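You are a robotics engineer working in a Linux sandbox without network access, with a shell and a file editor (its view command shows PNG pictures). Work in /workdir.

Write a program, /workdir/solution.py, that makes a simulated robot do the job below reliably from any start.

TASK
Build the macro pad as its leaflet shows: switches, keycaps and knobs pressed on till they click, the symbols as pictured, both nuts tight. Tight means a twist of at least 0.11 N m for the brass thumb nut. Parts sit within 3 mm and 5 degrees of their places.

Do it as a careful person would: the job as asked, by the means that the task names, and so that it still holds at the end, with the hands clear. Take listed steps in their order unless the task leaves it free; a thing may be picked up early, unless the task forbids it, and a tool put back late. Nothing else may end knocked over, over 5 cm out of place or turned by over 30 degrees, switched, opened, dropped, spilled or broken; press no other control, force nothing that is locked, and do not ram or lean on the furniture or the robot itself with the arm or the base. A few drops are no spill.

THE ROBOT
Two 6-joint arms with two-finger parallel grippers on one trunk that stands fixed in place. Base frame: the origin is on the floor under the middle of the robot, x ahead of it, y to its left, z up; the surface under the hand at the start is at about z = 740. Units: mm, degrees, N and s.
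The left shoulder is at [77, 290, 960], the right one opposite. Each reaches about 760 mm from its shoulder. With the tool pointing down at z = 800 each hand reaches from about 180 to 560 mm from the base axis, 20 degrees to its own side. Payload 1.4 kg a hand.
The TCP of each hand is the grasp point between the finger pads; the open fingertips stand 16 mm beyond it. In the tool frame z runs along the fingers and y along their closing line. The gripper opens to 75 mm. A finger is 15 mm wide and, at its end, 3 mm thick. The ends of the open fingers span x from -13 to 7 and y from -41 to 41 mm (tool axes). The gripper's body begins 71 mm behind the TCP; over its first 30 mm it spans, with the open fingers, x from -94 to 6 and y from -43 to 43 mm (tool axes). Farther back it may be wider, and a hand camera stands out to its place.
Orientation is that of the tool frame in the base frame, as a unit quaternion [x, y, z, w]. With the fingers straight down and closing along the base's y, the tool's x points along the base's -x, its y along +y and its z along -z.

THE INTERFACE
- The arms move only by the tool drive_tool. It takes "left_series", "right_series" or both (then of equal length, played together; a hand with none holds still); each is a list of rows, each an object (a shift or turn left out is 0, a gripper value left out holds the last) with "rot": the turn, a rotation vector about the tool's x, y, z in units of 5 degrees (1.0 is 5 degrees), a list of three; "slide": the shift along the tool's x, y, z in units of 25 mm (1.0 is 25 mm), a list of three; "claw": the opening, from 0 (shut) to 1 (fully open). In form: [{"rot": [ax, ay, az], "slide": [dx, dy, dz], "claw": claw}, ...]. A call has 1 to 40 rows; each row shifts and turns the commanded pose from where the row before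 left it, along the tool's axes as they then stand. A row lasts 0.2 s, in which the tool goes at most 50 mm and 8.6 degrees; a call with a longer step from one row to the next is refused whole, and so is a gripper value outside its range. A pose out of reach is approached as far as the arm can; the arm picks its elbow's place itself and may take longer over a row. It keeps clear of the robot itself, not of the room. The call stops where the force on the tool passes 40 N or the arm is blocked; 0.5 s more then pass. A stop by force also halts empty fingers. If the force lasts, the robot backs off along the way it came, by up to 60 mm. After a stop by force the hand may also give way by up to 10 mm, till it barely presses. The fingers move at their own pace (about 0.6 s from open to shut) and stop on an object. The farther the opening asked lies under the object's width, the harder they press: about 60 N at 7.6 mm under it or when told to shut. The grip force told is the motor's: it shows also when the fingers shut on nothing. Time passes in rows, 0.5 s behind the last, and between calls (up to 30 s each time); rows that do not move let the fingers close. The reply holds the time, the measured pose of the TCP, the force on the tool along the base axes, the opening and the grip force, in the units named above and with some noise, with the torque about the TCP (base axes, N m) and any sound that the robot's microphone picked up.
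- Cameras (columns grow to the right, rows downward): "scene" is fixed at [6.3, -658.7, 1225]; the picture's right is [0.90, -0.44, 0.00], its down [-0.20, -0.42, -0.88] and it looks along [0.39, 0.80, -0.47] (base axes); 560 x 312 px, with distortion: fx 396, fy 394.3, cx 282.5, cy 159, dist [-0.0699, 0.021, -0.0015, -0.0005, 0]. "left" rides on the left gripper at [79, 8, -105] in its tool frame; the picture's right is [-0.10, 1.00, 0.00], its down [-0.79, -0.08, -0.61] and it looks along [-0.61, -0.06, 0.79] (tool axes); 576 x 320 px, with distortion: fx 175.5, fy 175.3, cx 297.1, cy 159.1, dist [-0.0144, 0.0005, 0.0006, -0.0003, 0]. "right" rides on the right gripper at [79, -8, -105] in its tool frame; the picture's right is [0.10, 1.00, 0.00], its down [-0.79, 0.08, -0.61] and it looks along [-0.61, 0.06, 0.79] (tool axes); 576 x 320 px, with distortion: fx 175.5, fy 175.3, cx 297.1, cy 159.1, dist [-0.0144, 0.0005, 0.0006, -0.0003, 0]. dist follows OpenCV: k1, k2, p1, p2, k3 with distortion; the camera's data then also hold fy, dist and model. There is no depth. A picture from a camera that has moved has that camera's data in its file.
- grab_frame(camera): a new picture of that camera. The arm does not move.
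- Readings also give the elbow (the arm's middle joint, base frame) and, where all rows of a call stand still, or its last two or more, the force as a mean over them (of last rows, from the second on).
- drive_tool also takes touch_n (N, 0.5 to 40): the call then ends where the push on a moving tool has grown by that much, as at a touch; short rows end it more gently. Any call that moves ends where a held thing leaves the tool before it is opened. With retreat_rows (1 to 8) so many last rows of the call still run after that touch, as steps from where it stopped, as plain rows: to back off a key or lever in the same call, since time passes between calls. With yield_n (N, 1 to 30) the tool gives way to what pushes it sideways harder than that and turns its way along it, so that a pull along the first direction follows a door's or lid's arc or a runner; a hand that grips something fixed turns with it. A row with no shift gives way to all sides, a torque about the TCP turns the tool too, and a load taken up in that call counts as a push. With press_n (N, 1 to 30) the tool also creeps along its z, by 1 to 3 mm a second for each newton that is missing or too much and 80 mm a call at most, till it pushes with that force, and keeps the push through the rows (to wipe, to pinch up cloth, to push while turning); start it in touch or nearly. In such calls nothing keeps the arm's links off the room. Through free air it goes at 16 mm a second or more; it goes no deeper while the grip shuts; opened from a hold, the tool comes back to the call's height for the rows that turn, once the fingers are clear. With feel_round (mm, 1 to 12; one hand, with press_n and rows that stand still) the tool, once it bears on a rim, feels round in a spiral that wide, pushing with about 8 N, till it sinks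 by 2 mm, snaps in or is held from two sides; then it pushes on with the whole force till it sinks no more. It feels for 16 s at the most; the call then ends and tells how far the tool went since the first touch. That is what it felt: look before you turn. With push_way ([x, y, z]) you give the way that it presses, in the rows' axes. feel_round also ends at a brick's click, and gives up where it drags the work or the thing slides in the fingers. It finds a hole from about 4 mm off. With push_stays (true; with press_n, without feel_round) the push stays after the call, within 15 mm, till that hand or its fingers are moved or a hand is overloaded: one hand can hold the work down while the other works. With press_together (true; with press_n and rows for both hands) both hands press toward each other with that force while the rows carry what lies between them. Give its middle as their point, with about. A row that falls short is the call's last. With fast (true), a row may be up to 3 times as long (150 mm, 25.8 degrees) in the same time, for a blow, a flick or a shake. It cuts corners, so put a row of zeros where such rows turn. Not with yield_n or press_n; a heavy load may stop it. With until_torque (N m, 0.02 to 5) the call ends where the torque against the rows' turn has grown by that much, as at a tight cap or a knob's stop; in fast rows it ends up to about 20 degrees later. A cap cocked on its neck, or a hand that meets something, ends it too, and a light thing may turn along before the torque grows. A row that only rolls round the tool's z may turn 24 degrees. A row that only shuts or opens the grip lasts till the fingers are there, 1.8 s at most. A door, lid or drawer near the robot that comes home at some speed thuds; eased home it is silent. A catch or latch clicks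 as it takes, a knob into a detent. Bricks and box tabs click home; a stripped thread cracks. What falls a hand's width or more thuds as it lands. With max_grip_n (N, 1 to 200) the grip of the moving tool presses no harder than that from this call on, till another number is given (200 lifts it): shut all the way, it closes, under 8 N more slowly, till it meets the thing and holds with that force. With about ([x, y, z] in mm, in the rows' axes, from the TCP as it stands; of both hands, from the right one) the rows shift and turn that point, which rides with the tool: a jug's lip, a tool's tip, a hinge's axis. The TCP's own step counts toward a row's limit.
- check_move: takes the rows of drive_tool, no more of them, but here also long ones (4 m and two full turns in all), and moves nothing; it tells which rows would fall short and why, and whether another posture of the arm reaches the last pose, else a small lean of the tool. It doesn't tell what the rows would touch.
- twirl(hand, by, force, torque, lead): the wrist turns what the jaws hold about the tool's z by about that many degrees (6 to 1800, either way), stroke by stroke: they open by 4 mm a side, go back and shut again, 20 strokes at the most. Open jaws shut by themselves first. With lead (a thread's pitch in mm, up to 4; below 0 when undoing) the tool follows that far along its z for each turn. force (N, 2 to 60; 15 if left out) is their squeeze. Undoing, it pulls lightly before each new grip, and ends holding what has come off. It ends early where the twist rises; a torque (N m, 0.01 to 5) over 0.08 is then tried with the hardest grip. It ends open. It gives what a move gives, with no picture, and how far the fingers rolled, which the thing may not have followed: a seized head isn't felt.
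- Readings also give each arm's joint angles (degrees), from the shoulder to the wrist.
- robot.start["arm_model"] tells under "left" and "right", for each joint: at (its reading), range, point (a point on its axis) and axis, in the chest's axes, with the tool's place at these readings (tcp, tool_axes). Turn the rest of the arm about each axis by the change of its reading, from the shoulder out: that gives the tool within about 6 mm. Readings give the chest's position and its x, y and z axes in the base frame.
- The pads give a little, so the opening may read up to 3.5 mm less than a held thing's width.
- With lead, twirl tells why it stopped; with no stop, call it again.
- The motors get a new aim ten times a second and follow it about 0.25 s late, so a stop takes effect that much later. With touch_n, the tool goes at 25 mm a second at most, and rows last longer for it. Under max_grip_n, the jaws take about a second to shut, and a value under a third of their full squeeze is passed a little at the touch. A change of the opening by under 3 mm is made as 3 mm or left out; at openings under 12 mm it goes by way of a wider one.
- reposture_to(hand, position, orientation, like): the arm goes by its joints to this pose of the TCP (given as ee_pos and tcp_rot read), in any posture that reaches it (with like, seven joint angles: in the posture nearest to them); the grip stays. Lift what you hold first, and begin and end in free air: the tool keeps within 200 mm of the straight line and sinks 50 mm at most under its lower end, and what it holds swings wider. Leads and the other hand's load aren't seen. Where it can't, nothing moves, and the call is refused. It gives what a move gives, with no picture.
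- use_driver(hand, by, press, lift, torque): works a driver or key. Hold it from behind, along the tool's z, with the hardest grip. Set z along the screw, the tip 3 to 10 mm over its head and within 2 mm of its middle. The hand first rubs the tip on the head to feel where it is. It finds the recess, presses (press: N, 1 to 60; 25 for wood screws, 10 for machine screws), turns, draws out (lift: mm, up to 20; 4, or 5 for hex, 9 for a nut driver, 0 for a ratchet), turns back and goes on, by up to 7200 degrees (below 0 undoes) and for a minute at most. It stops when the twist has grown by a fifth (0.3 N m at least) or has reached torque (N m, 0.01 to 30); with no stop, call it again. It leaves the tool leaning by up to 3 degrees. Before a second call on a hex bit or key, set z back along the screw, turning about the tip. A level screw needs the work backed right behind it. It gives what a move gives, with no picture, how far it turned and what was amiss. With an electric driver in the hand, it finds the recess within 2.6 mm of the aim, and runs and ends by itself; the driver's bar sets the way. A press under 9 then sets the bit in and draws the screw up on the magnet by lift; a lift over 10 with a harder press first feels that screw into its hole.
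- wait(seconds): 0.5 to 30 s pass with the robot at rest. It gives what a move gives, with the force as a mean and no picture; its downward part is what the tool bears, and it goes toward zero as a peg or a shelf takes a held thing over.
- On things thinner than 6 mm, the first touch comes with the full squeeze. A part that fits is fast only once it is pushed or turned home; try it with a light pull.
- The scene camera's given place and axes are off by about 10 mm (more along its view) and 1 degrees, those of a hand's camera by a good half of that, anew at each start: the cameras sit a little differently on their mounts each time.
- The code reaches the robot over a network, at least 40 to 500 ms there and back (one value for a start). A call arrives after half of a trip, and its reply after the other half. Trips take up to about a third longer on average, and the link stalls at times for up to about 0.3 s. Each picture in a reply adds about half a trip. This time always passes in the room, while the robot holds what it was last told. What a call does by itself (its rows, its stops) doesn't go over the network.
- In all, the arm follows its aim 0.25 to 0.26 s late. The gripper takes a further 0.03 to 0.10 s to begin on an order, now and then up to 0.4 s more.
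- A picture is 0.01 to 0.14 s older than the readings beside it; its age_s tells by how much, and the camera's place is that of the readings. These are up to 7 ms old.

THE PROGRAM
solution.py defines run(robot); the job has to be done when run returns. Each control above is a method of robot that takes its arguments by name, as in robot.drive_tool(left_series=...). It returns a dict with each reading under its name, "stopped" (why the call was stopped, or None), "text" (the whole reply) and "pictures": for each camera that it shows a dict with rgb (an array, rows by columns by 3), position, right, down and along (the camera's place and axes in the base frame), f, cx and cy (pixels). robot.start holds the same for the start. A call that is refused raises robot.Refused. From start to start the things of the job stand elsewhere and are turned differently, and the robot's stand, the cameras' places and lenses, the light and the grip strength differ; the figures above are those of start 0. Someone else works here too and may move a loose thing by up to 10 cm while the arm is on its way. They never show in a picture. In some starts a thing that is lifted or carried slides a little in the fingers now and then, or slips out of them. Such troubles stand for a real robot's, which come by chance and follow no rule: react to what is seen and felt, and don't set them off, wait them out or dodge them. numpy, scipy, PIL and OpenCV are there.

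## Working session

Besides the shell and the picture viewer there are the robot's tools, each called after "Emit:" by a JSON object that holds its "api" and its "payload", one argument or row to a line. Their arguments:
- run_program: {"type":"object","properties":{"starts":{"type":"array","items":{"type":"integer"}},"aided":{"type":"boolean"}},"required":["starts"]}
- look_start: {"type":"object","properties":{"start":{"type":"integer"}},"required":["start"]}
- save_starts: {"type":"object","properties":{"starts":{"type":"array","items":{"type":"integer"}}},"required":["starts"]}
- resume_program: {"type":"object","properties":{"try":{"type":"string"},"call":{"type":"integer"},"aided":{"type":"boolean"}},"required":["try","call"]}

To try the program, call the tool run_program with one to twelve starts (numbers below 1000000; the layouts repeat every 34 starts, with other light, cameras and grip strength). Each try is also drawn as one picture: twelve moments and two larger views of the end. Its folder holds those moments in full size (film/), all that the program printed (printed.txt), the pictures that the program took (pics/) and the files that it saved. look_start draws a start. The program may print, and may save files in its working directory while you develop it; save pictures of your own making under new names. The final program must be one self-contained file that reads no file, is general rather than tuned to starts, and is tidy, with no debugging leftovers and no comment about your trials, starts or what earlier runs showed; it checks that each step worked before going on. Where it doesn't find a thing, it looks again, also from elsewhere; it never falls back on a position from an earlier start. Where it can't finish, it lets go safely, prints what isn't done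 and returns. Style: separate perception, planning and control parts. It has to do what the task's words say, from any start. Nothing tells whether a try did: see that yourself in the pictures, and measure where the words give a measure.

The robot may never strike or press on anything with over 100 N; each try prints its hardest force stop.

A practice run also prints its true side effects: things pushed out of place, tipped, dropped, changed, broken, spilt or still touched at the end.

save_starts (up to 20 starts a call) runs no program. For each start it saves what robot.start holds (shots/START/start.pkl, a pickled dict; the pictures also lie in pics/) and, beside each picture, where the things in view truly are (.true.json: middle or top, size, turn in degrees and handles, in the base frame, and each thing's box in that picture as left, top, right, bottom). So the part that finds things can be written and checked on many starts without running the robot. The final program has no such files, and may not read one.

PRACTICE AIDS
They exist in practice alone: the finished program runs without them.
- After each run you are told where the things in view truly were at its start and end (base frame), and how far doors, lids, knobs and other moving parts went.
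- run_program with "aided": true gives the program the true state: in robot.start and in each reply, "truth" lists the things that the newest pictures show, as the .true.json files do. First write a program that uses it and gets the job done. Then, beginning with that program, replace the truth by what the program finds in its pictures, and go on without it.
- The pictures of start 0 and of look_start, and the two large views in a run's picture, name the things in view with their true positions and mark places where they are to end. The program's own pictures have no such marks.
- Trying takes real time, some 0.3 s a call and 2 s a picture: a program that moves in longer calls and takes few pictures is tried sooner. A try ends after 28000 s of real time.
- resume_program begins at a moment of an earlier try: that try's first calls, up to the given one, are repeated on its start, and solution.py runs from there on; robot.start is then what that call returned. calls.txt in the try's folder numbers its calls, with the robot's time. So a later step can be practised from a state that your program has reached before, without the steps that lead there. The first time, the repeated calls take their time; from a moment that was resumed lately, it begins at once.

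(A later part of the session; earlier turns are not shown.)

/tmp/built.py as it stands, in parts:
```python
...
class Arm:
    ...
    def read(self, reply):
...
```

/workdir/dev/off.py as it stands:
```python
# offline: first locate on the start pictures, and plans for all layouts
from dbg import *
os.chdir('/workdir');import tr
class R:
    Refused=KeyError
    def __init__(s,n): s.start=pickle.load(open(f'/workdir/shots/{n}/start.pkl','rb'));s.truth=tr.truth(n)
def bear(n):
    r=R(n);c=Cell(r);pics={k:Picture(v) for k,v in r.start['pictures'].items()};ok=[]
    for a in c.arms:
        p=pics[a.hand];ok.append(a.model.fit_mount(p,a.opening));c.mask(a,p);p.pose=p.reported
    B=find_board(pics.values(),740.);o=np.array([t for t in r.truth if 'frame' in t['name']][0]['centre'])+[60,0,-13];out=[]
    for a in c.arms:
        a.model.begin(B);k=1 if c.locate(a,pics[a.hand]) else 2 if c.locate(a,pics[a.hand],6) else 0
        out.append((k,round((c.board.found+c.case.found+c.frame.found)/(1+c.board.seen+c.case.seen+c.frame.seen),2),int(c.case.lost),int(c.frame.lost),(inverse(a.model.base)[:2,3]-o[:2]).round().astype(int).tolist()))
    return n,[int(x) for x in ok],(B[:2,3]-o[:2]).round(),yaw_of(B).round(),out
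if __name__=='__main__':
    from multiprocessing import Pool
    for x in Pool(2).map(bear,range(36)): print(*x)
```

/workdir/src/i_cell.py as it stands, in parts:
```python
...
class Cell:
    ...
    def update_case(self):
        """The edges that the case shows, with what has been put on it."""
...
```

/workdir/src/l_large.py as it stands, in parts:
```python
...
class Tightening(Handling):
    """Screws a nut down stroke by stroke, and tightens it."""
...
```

```bash
cd /workdir; cat src/h_arm.py src/i_cell.py; cat dev/dbg.py dev/dry.py
```

```text
# =============================================================================
# Control: one arm
# =============================================================================
class Trouble(Exception):
    """A step did not go as planned."""


class Missing(Trouble):
    """A thing is not where it was, or has left the fingers."""


class Arm:
    """Drives one arm in its joint space, against the joints' friction and softness."""
    STIFFNESS = np.array([80, 80, 80, 10, 10, 10.0])      # N m / rad
    STICKY = np.radians([0.5, 0.25, 0.3, 1.0, 1.0, 1.0])  # how readily each joint is used for a correction
    MOST_LEAD = np.radians([[-1], [1]]) * [1.0, 1.5, 1.5, 2.0, 2.0, 4.0]
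    KICK = np.radians([0.2, 0.3, 0.4, 0.4, 0.4, 0.4])
    FRICTION = np.radians([0.28, 0.78, 0.47, 0.36, 0.45, 0.42])
    SAG = np.radians([0, -0.13, -0.15, 0.03, 0, 0])
    SAFE_Z = 75.0
    SHORT = "out of reach"

    def __init__(self, robot, hand, leaflet):
        self.robot, self.hand, self.leaflet = robot, hand, leaflet
        self.held = self.hold = None
        self.clicks, self.parked, self.adrift = 0, False, False
        self.side = 1 if hand == "left" else -1
        self.kinematics = Kinematics(robot.start, hand)
        self.model = HandModel(self.kinematics, Picture(robot.start["pictures"][hand]))
        self.q = self.aim = self.kinematics.zero
        self.command = self.kinematics.tool
        self.read(robot.start)

    @property
    def lead(self):
        return self.aim - self.q

    @property
    def tool(self):
        return self.model.tool(self.q, self.lead)

    @property
    def rest(self):
        """The aim at which every joint stays in the middle of its friction."""
        return self.q + self.SAG

    def band(self, q):
        """The leads at which the joints begin to move either way; the shoulder's friction grows with the reach."""
        reach = np.linalg.norm(self.kinematics.forward(q)[:2, 3] - self.kinematics.points[0, :2])
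        return self.SAG + np.outer((-1, 1), self.FRICTION * (1, 0.1 + 0.9 * reach / 400, 1, 1, 1, 1))

    def read(self, reply):
        def value(name):
            return reply[f"{self.hand}_{name}"]

        q = np.radians(value("joint angles"))[Kinematics.JOINTS]
        T, J = self.kinematics.jacobian(q)
        error = difference(T, pose(Rotation.from_quat(value("tcp_rot")).as_matrix(), value("ee_pos")))
        weight = np.r_[np.full(3, 15.0), np.full(3, 1000.0)]
        J = J * weight[:, None]
        q += np.linalg.solve(J.T @ J + 1500 ** 2 * np.eye(6), J.T @ (weight * error))
        self.model.moved(q - self.q)
        self.q = q
        self.opening, self.grip, self.force = value("opening"), value("grip_force"), np.array(value("contact_force"))
        self.torque = np.array(value("wrist_torque"))
        sounds = [line for line in reply["text"].splitlines() if line.startswith("heard")]
        self.clicks += sum("snap" in line or "click" in line for line in sounds)
        log("reply", self, reply)

    def margin(self, T):
        return self.kinematics.margin(self.model.joints(T))

    def resync(self):
        """After a stop, the command lies near the readings."""
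        self.aim, self.command, self.adrift = self.q, self.kinematics.forward(self.q), True

    def anchor(self):
        """Sets the command to a known pose again, in free air."""
        self.rise(max(0, self.SAFE_Z - self.tool[2, 3]))
        aim, self.adrift = self.rest, False
        T = self.kinematics.forward(aim)
        with suppress(self.robot.Refused):
            reply = self.robot.reposture_to(hand=self.hand, position=T[:3, 3].tolist(),
                                            orientation=Rotation.from_matrix(T[:3, :3]).as_quat().tolist(),
                                            like=np.degrees(np.insert(aim, 2, 0)).tolist())
            self.aim, self.command = aim, T
            self.read(reply)
            self.check_hold(reply["stopped"])

    def play(self, aims, opening=None, **options):
        """Commands these joint angles, a row each. Returns why the arm stopped early, if it did."""
        path, command, last = [], self.command, self.aim
        for aim in aims:
            size = difference(command, self.kinematics.forward(aim))
            count = int(max(np.linalg.norm(size[:3]) / 42, np.degrees(np.linalg.norm(size[3:])) / 7.5)) + 1
            for i in range(1, count + 1):
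                q = last + (aim - last) * i / count
                step = inverse(command) @ self.kinematics.forward(q)
                step[:3, 3] = step[:3, 3].round(1)
                rot = (np.degrees(log_rot(step[:3, :3])) / 5).round(2)
                row = {"rot": rot.tolist(), "slide": (step[:3, 3] / 25).tolist()}
                if opening is not None:
                    row["claw"] = float(np.clip(opening / WIDEST, 0, 1))
                command = command @ pose(exp_rot(np.radians(rot) * 5), step[:3, 3])
                path.append((row, q, command))
            last = aim
        for i in range(0, len(path), 40):
            part = path[i:i + 40]
            reply = self.robot.drive_tool(**{f"{self.hand}_series": [row for row, _, _ in part]}, **options)
            self.read(reply)
            _, self.aim, self.command = part[-1]
            stopped = reply["stopped"] or (self.SHORT if self.SHORT in reply["text"] else None)
            if stopped:
                self.resync()
            self.check_hold(stopped)
            if stopped:
                return stopped
        return None

    def check_hold(self, stopped):
        """What has left the fingers is taken to lie somewhere under them."""
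        if self.held and (self.opening < 9 or "left the tool" in (stopped or "")):
            lost, self.held = self.held, None
            lost.pose = shifted(lost.pose, ((self.tool @ self.hold)[:3, 3] - lost.pose[:3, 3]) * (1, 1, 0))
            lost.lost = True
            raise Missing("something has slipped out of the fingers")

    def fingers(self, opening, rows=1, **options):
        return self.play([self.rest] * rows, opening, **options)

    def follow(self, joints, opening=None, **options):
        """Goes through these joint angles, aiming ahead of each by as much as friction holds back."""
        lead, last, aims, run = self.lead, self.q, [], np.zeros(6)
        for q in joints:
            step = q - last
            run = np.where(run * step > 0, run, 0) + step
            lead = np.clip(lead + np.where(np.abs(run) > 0.003, 4 * step, 0), *self.band(q))
            aims.append(q + lead)
            last = q
        return self.play(aims, opening, **options)

    def crowding(self, tools):
        """A cost that grows as the hand nears the robot's own plinth or shoulder."""
        room = np.minimum(self.plinth_room(tools), self.shoulder_room(tools))
        return np.where(room > 4, (np.maximum(28 - room, 0) / 7) ** 2, np.inf)

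    def plinth_room(self, tools):
        points = outer_points(inverse(self.model.base) @ tools)
        u, v = points[..., 0] - PLINTH[0], points[..., 2] - PLINTH[1]
        return (np.hypot(np.maximum(u, 0), np.maximum(v, 0)) + np.minimum(np.maximum(u, v), 0)).min(-1)

    def shoulder_room(self, tools):
        camera = (inverse(self.model.base) @ tools @ self.model.mount)[..., :2, 3]
        return np.linalg.norm(camera - self.kinematics.points[0, :2], axis=-1) - SHOULDER_ROOM

    def within_reach(self, T):
        """The pose, drawn toward the shoulder as far as it takes to reach it."""
        inward = unit((apply(self.model.base, self.kinematics.points[0]) - T[:3, 3]) * (1, 1, 0))
        poses = np.array([shifted(T, inward * d) for d in range(0, 80, 3)])
        return poses[np.argmax(np.minimum(self.margin(poses), 3))]

    def eased(self, T, floor):
        """A pose on the way, moved clear of the things on the table, the leaflet and the robot."""
        T = raised(T, max(0, floor - T[2, 3]))
        T = shifted(T, self.leaflet.normal * max(0, 22 - self.leaflet.room(T)))
        T = shifted(T, np.array([0.7, 0, 0.7]) * max(0, 22 - self.plinth_room(T)))
        return self.within_reach(shifted(T, np.array([1.2, 0, 0]) * max(0, 15 - self.shoulder_room(T))))

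    @staticmethod
    def line(start, end, step):
        """Poses along the straight line between two."""
        way = difference(start, end)
        count = int(max(np.linalg.norm(way[:3]), np.degrees(np.linalg.norm(way[3:])) * 4) / step) + 1
        return np.array([nudged(start, way * (i + 1) / count) for i in range(count)])

    def slide(self, T, step=10.0, **options):
        """A straight move."""
        joints = self.model.joints(self.line(self.tool, T, step))
        if self.kinematics.margin(joints).min() < -5:
            raise Trouble("a pose is out of reach")
        return self.follow(joints, **options)

    def route(self, T, height):
        """Joint angles for the way up, across at this height and down to the pose."""
        now = self.tool
        tops = [raised(P, max(0, height - P[2, 3])) for P in (now, T)]
        up, down = ([self.within_reach(P) for P in self.line(*ends, 12)] for ends in ((now, tops[0]), (T, tops[1])))
        start, end = self.model.joints(np.array([up[-1], down[-1]]))
        count = int(np.degrees(np.abs(end - start) * (2, 2, 1.5, 1, 1, 1)).max() / 7) + 1
        across = []
        for i in range(1, count):
            q = start + (end - start) * i / count
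            eased = self.model.joints(self.eased(self.model.tool(q), height))
            across.append(eased if self.kinematics.margin(eased) > 0 and np.abs(eased - q).max() < 1 else q)
        return [*self.model.joints(np.array(up)), *across, end, *self.model.joints(np.array(down[::-1] + [T]))]

    def travel(self, T, opening=None):
        """Goes to the pose over the things on the table; where the arm falls short on the way, it tries higher."""
        if self.adrift:
            self.anchor()
        for height in (self.SAFE_Z, self.SAFE_Z + 30):
            stopped = self.follow(self.route(T, height), opening)
            if not stopped or stopped == self.SHORT and np.linalg.norm(self.error(T)[:3]) < 20:
                return
            if stopped != self.SHORT:
                break
            if self.crowding(self.tool) > 0:
                self.slide(shifted(self.tool, (30, 0, 10)))
        raise Trouble(f"the {self.hand} arm was stopped: {stopped}")

    def rise(self, height):
        return self.slide(self.within_reach(raised(self.tool, height)), 5)

    def park(self):
        """Goes out of the other arm's way, high over the table's side."""
        if not self.parked:
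            self.travel(self.model.base @ pose(tool_down(20 * self.side), (260, 450 * self.side, 960)))
            self.parked = True

    def correct(self, error, point):
        """One small step that takes out this error of a point of the hand, by the nimbler joints."""
        weight = np.r_[np.full(3, 1 / 0.4), np.full(3, 1 / np.radians(1.0))]
        J = self.model.jacobian(self.q, self.lead, point) * weight[:, None]
        scale = self.STICKY * max(1.0, np.linalg.norm(error[:3]) / 3, np.degrees(np.linalg.norm(error[3:])))
        step = np.linalg.solve(J.T @ J + np.diag(scale ** -2), J.T @ (weight * error))
        band = self.band(self.q)
        edge_lead = np.where(step > 0, band[1], band[0])
        wanted = np.clip(np.abs(step) / np.radians(0.15), 0, 1)
        slack = np.maximum((0.5 * edge_lead - self.lead) * np.sign(step), 0) * np.sign(step)
        lead = self.lead + 0.8 * step + wanted ** 2 * slack
        return self.play([self.q + np.clip(lead, *(band + self.MOST_LEAD))])

    def settle(self, T, across=0.7, along=1.0, point=(0, 0, 10), tries=12):
        """Corrects till a point of the hand is within these distances, level and in height, of its goal."""
        for attempt in range(tries + 1):
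            error = self.error(T, point)
            if (np.linalg.norm(error[:2]) < across and abs(error[2]) < along
                    and np.linalg.norm(error[3:]) < np.radians(1.5)):
                return True
            if attempt < tries:
                error[2] = np.sign(error[2]) * max(abs(error[2]) - along / 3, 0)
                if self.correct(error, apply(self.tool, point)):
                    break
        return False

    def error(self, T, point=(0, 0, 10)):
        offset = pose(p=point)
        return difference(self.tool @ offset, T @ offset)

    def peck(self, T, trim, lift, depth):
        """Lifts the hand and lowers it through the pose T. Every joint makes its last move the same way each
        time, so the hand lands where it did before, but for the change of `trim`."""
        above, through, below = self.model.joints(np.array([raised(T, h) for h in (lift, 1.5, -depth)]))
        way = np.where(np.abs(below - above) > 0.002, np.sign(below - above), (1, 1, 1, 1, -1, 1))
        ahead, back = (np.where(way * side < 0, *self.band(through)) for side in (1, -1))
        extra = np.linalg.solve(self.model.jacobian(self.q, 0, T[:3, 3]), trim)
        out = above - way * np.maximum(self.KICK - np.abs(through - above), 0) + back + extra
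        down = [through + (below - through) * share + ahead + extra for share in np.linspace(0, 1, 4)]
        return self.play([self.q + back + extra, out, out, down[0], *down])

    def load(self, force, point, torque=(0, 0, 0)):
        """The change of aim with which the hand pushes with this force (N) and torque (N m) at a point."""
        J = self.model.jacobian(self.q, self.lead, point)
        return J.T @ np.r_[np.asarray(force) / 1000, torque] / self.STIFFNESS


# =============================================================================
# Control: both arms and what is known of the room
# =============================================================================
def planar(shift, turn_deg):
    return spread((shift, shift, 0.01), (0.002, 0.002, turn_deg))


class Cell:
    """Takes pictures and keeps the poses of the hands, the case and the frame up to date."""

    def __init__(self, robot):
        self.robot = robot
        self.leaflet = Leaflet()
        self.arms = [Arm(robot, hand, self.leaflet) for hand in HANDS]
        self.parts, self.lights = [], {}
        self.framed = False
        self.board = Body(board_edges())
        self.case = Body(case_edges(), pose(p=(CASE_X, 0, CASE_HEIGHT)), planar(1, 0.4),
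                         [box(np.eye(4), (*-PLATE, -CASE_HEIGHT), (*PLATE, 0))])
        self.frame = Body(frame_edges(), pose(p=(FRAME_X, 0, RAIL_HEIGHT)), planar(1, 0.4), frame_boxes())

    def use(self, arm):
        """Makes room for one arm to work."""
        self.arms[1 - self.arms.index(arm)].park()
        arm.parked = False

    def loose(self, kind=None):
        return [part for part in self.parts if not part.seat and kind in (None, part.kind)]

    def count(self, kind):
        return sum(part.kind is kind for part in self.parts)

    def forget(self, part):
        self.parts = [other for other in self.parts if other is not part]

    def fixtures(self):
        """The board, then all else but the leaflet and the small parts, as boxes."""
        frame = slab(self.frame.pose, PLATE, -RAIL_HEIGHT, FRAME_HEIGHT)
        return board_boxes() + posts(self.case.pose) + self.case.solids()[:1] + [frame]

    def solids(self, but=None):
        """All that a hand could run into, the board first."""
        return ([(T, half, 0) for T, half in self.fixtures()] + [self.leaflet.solid]
                + [part.solid() for part in self.parts if part is not but])

    def floor(self, points):
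        """The height on which a part would lie at these points."""
        height = ground(points)
        level = np.concatenate([np.asarray(points, float)[..., :2], height[..., None]], -1)
        for body, top in ((self.case, 0), (self.frame, FRAME_HEIGHT)):
            over = inside(apply(inverse(body.pose), level), PLATE)
            height = np.where(over, np.maximum(height, body.pose[2, 3] + top), height)
        return height

    def snap(self, arm):
        reply = self.robot.grab_frame(camera=arm.hand)
        log("frame", arm, reply)
        return Picture(reply["pictures"][arm.hand])

    def mask(self, arm, picture):
        picture.pose = arm.model.mount
        for hull in hand_hulls(arm.opening):
            picture.hide(hull)

    def locate(self, arm, picture, widen=0.0, least=0.45):
        """Fits the camera's pose, and those of the case and the frame, to a picture. Tells whether they suit it."""
        predicted, covariance, H = arm.model.predict(arm.q, arm.lead)
        covariance = 2 * covariance + spread(0.5 + widen, 0.15 + widen / 4)
        bodies = [self.board, self.case] + [self.frame] * (not self.framed and arm.held is not self.frame)
        sigma = np.sqrt(np.diag(covariance) + np.diag(self.case.covariance) * (1, 1, 1, 0, 0, 0))
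        reach = np.clip(2.5 * picture.K[0, 0] * (sigma[:3].max() / max(predicted[2, 3], 100) + sigma[3:].max()), 4, 36)
        before, hidden = [body.pose for body in bodies], picture.hidden.copy()
        screens = [part.solid()[:2] for part in self.parts if part is not arm.held]
        if arm.held is self.frame:
            screens.append(box(arm.tool @ arm.hold, (*-PLATE - 1.5, 0), (*PLATE + 1.5, FRAME_HEIGHT)))
        elif arm.held:
            picture.pose = arm.model.mount
            picture.hide(apply(arm.hold, 1.1 * arm.held.kind.points))
        picture.pose = predicted
        fit = EdgeFit(picture, covariance, bodies, screens).run(reach)
        picture.hidden = hidden
        strays = [body for body in bodies[1:] if body.seen > 70 and body.found < 0.25 * body.seen]
        steady = [body for body in bodies if body not in strays]
        suits = sum(body.found for body in steady) > least * (sum(body.seen for body in steady) + 10)
        log("locate", suits, [(body.found, body.seen) for body in bodies], difference(predicted, picture.pose))
        for body, T in zip(bodies[1:], before[1:]):
            if suits and body in steady:
                body.covariance = fit.block(body) + planar(0.05, 0.02)
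                body.lost &= body.found < 40
            else:
                near = distance(picture.eye, (T, np.r_[PLATE, 0], 0)) < 200
                body.pose, body.lost = T, body.lost or suits and near
        if suits:
            arm.model.learn(H, difference(predicted, picture.pose), covariance, fit.block(picture))
        else:
            picture.pose = predicted
        self.follow_case()
        return suits

    def look(self, arm):
        picture = self.snap(arm)
        self.mask(arm, picture)
        picture.located = self.locate(arm, picture) or self.board.seen > 40 and self.locate(arm, picture, 5)
        picture.scenery = scenery(self.case.pose, self.frame.pose)
        picture.usual_light = self.lights.get(arm.hand, picture.usual_light)
        self.lights[arm.hand] = mat_colour(picture)
        return picture

    def follow_case(self):
        """What is on the case goes with it."""
        if self.framed:
            self.frame.pose = self.case.pose
        for part in self.parts:
            if part.seat:
                part.pose = part.seat.at(part.seat.home)

    def update_case(self):
        """The edges that the case shows, with what has been put on it."""
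        filled = [part.seat.y for part in self.parts if part.seat]
        self.case.edges = case_edges([i for i, y in enumerate(SOCKETS_Y) if y not in filled])
        if self.framed:
            self.case.edges = frame_edges(False)
            self.case.boxes = self.case.boxes[:1] + frame_boxes()
        self.follow_case()

    def doubt_case(self, shift):
        self.case.covariance = self.case.covariance + planar(shift, shift / 2)
import lib,traceback
from lib import *
class Counter:
    def __init__(s,robot,n=0): s.r=robot;s.n=n;s.start=robot.start;s.Refused=robot.Refused;s.limit=10**9;s.end=time.time()+4200
    def __getattr__(s,k):
        if k.startswith('__'): raise AttributeError(k)
        def f(**a):
            s.n+=1
            if s.n>s.limit or time.time()>s.end: s.limit=10**9;s.end+=300;raise TimeoutError('limit')
            return getattr(s.r,k)(**a)
        return f
def notes(r): return [l for l in r['text'].split('\n') if l and not l.startswith(('left_','right_','chest','truth','clock')) and 'joints allow' not in l]
def a2(x,d=1): return '['+' '.join(f'{v:.{d}f}' for v in np.ravel(x))+']'
class Log:
    def __init__(s,robot,job,origin):
        s.robot,s.job,s.origin=robot,job,origin;s.F=open('log.txt','a');s.truth=[];s.P=open('pics.pk','ab');s.t0=time.time();s.last=None;s.clock=0
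        snap=Cell.snap
        def snap2(c,arm):
            p=snap(c,arm);p.n=robot.n;p.truth=s.truth;p.meta=dict(n=robot.n,hand=arm.hand,opening=arm.opening,hold=arm.hold if arm.held else None,mount=arm.model.mount,K=p.K,dist=p.dist);s.flush();s.last=p;return p
        Cell.snap=snap2
        play0=Arm.play;s.M=open('moves.pk','ab')
        def play2(a,aims,opening=None,**o):
            q0,a0=a.q,a.aim;r=play0(a,aims,opening,**o)
            pickle.dump(dict(n=robot.n,hand=a.hand,q0=q0,a0=a0,aims=np.array(aims)[-12:],q=a.q,stopped=r,by=sys._getframe(1).f_code.co_name,held=a.held is not None,band=a.band(a.q),force=a.force,z=a.tool[2,3]),s.M);s.M.flush();return r
        Arm.play=play2
    def flush(s):
        p=s.last
        if p is not None: pickle.dump(dict(p.meta,pose=p.pose,truth=p.truth,case=s.job.cell.case.pose,frame=s.job.cell.frame.pose,located=getattr(p,'located',None)),s.P);s.P.flush();s.last=None
    def near(s,xyz,names=('switch','nut','keycap','knob','frame')):
        L=[t for t in s.truth if any(k in t['name'] for k in names)]
        if not L: return ''
        t=min(L,key=lambda t:np.linalg.norm(t['p']-xyz))
        return f"<{t['name'].replace('key switch','sw').replace('brass thumb ','').replace('encoder ','').replace(' keycap','')} {a2(t['p'],0)} y{t['yaw']:.0f} t{t['tilt']}>" if np.linalg.norm(t['p']-xyz)<30 else '<->'
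    def fmt(s,x):
        if isinstance(x,(bool,np.bool_)): return str(int(x))
        if isinstance(x,(float,np.floating)): return f'{x:.2f}' if abs(x)<10 else f'{x:.1f}' if abs(x)<100 else f'{x:.0f}'
        if isinstance(x,np.ndarray):
            if x.shape==(4,4): return f'{a2(x[:3,3])}y{yaw_of(x):.0f}t{tilt_of(x):.0f}'
            if x.shape==(6,): return a2(x[:3])+a2(np.degrees(x[3:]) if np.abs(x[3:]).max()<.3 else x[3:])
            return a2(x,2 if np.abs(x).max(initial=0)<.5 else 1)
        if isinstance(x,Picture): return f'#{x.n}'+('' if getattr(x,'located',1) else '!')
        if isinstance(x,Part): return f'{x.kind.name} {s.fmt(x.pose)}'
        if isinstance(x,Grip): return f'({x.arm.hand} y{x.yaw:.0f} l{x.lean:.0f} o{x.opening:.0f} sq{int(x.square)} c{x.cost:.1f})'
        if isinstance(x,(list,tuple)): return '('+' '.join(s.fmt(v) for v in x)+')'
        return str(x)
    def __call__(s,tag,*w):
        more=''
        if tag=='reply':
            s.clock=w[1]['clock'];w=notes(w[1])
            if not w: return
        elif tag=='frame':
            s.truth=[dict(t,p=np.array(t['centre'])-s.origin) for t in w[1].get('truth',[])] if s.origin is not None else [];return
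        elif tag=='locate':
            if w[0] and all(f>=.45*n or n<40 for f,n in w[1]) and np.abs(w[2][:3]).max()<2.5: return
        elif tag=='spots': w=[(round(a,1),b[:2].astype(int).tolist()) for a,b in w[0]][:24]
        elif tag in('inspect','hover'): more=s.near(w[4][:3,3])
        elif tag in('peck','pressed','gauge','top','seen','stroke','closed','put','framed','deeper'):
            a=[a for a in s.job.cell.arms if not a.parked][0];more=s.near(apply(a.tool,(1.5,0,13 if tag!='seen' else 30)))+' case'+a2(s.job.cell.case.pose[:2,3])+f'{yaw_of(s.job.cell.case.pose):.1f}'
        elif tag=='DONE': more=f'clock {s.clock:.0f} real {time.time()-s.t0:.0f} cpu {time.process_time():.0f}'
        print(s.robot.n,tag,*[s.fmt(x) for x in w],more,flush=True,file=s.F)
def attach(job,robot):
    for o in [job,job.cell]+job.cell.arms: o.robot=robot
def play(robot,select=None,prepare=None,resume=None,go_on=True,limit=2600):
    S=int(os.getcwd().split('start')[-1].split('_')[0]) if 'start' in os.getcwd() else -1
    if resume:
        n,job,steps,origin=pickle.load(open(resume,'rb'));robot=Counter(robot,n);attach(job,robot)
    else:
        robot=Counter(robot);job=Job(robot);steps=job.steps();fr=[t for t in robot.start.get('truth',[]) if 'frame' in t['name']]
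        origin=np.array(fr[0]['centre'])+[60,0,-13] if fr else None
    robot.limit=limit;L=lib.log=Log(robot,job,origin);L('origin',origin);failed=[]
    if select: steps=select(S,steps,job)
    if prepare: prepare(S,job,L)
    while steps and robot.n<limit:
        attach(job,None);P,job.scout.pictures=job.scout.pictures,[]
        pickle.dump((robot.n,job,steps,origin),open(f'{robot.n:04d}.ck','wb'));attach(job,robot);job.scout.pictures=P
        name,step=steps.pop(0)
        try: ok=job.persist(step)
        except Exception as e:
            print(repr(e));L('CRASH',''.join(traceback.format_exc().splitlines(True)[-12:]));failed.append(name);break
        L('DONE' if ok else 'FAILED',name)
        if not ok:
            failed.append(name)
            if not go_on or len(failed)>1: break
    job.persist(job.withdraw);L.flush();print('failed',failed,'left',len(steps),'calls',robot.n)
def flip_all(job):
    job.refresh();P=[p for p in job.cell.loose() if not p.upright]
    if not P: return True
    job.move_one_of(P);return False
from off import *
def dry(n):
    r=R(n);j=Job(r);c=j.cell;o=np.array([t for t in r.truth if 'frame' in t['name']][0]['centre'])+[60,0,-13];out=[];t0=time.process_time()
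    for a in c.arms: a.model.begin(pose(p=o))
    c.leaflet.stand((220,0),0)
    for t in r.truth:
        k=[k for k in KINDS if k.name in t['name']]
        if k:
            p=np.array(t['centre'])-o;Rm=rot_z(t['yaw'])@rot_x(t['tilt']);T=resting(k[0],Rm,p);T[2,3]=max(T[2,3],p[2]);c.parts.append(Part([(500,k[0],T)]))
    def move(part,grip,tool):
        T=tool@grip.hold;rest=min(part.kind.rests,key=lambda r:abs(r-tilt_of(T))-6*(r==0));Rm=T[:3,:3]
        if tilt_of(T)%180>.1: Rm=turn(unit(np.cross(UP,Rm[:,2])),np.radians(rest-tilt_of(T)))@Rm
        out.append(f'm{tilt_of(part.pose):.0f}>{tilt_of(T):.0f}');part.pose=resting(part.kind,Rm,T[:3,3])
    j.move=move;j.free_hands=lambda:None;j.scout.search=lambda *a:None
    Handling.take=lambda s,p,g:setattr(s.arm,'held',p);Cell.use=lambda s,a:None
    def fit(s):
        m=s.arm.margin(Fitting.goal(s,0)) if 0 else 0
        s.part.seat=s.seat;s.arm.held=None;c.update_case()
    Fitting.fit=fit
    def drag(s,y,target,yaw,lean):
        stud,pivot=apply(c.case.pose,[(0,y,0),(0,-y,0)]);along=unit(target-pivot)*np.sign(y);c.case.pose=pose(np.c_[np.cross(along,UP),along,UP],target-y*along);out.append(f'd{lean:.0f}')
    Dragging.drag=drag
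    def on(s): c.framed=True;c.update_case()
    Framing.put_on=on;Tightening.tighten=lambda s:None
    def lg(tag,*w):
        if tag=='plan fit': out.append(f'{w[0].kind.name[0]}{w[2]:.0f}')
        if tag=='TROUBLE': out.append('!'+str(w[0])[:9].replace(' ',''));j.failures+=4
        if tag=='plan frame': out.append(f'F{w[0]:.0f}')
        if tag=='plan stroke': out.append(f'S{w[1]:.0f}/{w[2]-w[3]:.0f}')
    lib.log=lg;lib.print=lambda *a:None
    for name,step in j.steps()[2:]:
        if not j.persist(step): out.append('XX'+name.replace(' ','')[:7])
    return f'{n} x{o[0]+55:.0f} {len(c.parts)} '+' '.join(out)+f' t{time.process_time()-t0:.0f}'
if __name__=='__main__':
    from multiprocessing import Pool
    for x in Pool(2).imap(dry,list(map(int,sys.argv[1:]))): print(x,flush=True)
```

```bash
cd /workdir/dev; python - <<'E'
s=open('dry.py').read()
s=s.replace("s.part.seat=s.seat;s.arm.held=None;c.update_case()","s.part.seat=s.seat;s.part.fast=s.kind is not NUT;s.arm.held=None;c.update_case()")
s=s.replace("Framing.put_on=on;Tightening.tighten=lambda s:None","Framing.put_on=on;Tightening.tighten=lambda s:None;j.scout.height_in=lambda seat:seat.mouth-1")
open('dry.py','w').write(s)
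E
export OMP_NUM_THREADS=1 OPENBLAS_NUM_THREADS=1; time python dry.py 2 6 8 9 11 12 18 24 2>&1 | tail -20
```

```text
2 x480 14 d0 d0 s0 s0 s2 s3 m79>79 m80>0 s0 F0 n0 S10/125 n8 S0/185 r2 g0 w0 y1 b7 k0 m86>86 m88>8 k0 t39
6 x430 14 s0 s0 s1 s2 s8 F0 n0 S0/185 n9 S0/185 m180>110 m100>20 r1 m33>33 g1 w1 y1 b2 k0 k0 t34
8 x480 14 d0 d0 s0 s1 s0 s2 s3 F0 n0 S0/185 n4 S0/185 m48>3 r0 m0>0 g1 w1 y2 m0>0 b1 k0 m90>20 k0 t38
9 x480 14 d0 d0 s0 s0 s0 s1 m79>79 m80>0 s0 F0 n0 S0/185 n0 S0/185 r1 m0>0 g1 w1 y1 b2 k0 m86>86 m88>8 k0 t41
11 x430 14 s0 s8 s10 m79>1 s0 m105>25 s0 F0 n0 S0/185 n0 S0/180 m0>0 r0 g1 m0>0 w1 y3 m0>0 b1 k0 k1 t38
12 x430 14 s0 s0 s0 s2 m105>82 m80>10 s0 F0 n0 S0/185 n1 S0/180 r1 m0>0 g1 m0>0 w1 m0>0 y0 m0>0 b1 k0 k3 t39
18 x580 14 m0>0 d30 d20 s2 s3 s4 s5 s5 F4 n1 S20/125 n2 S10/125 m0>0 r4 m0>0 g2 m0>0 w2 y4 b5 k1 k1 t32
24 x530 14 d20 d0 s2 s2 s3 s3 m81>81 m80>0 s1 F1 n1 S10/120 n2 S0/180 r1 m0>0 g3 m0>0 w2 y1 b2 k0 k0 t33
real	2m35.781s
user	4m53.320s
sys	0m1.488s
```

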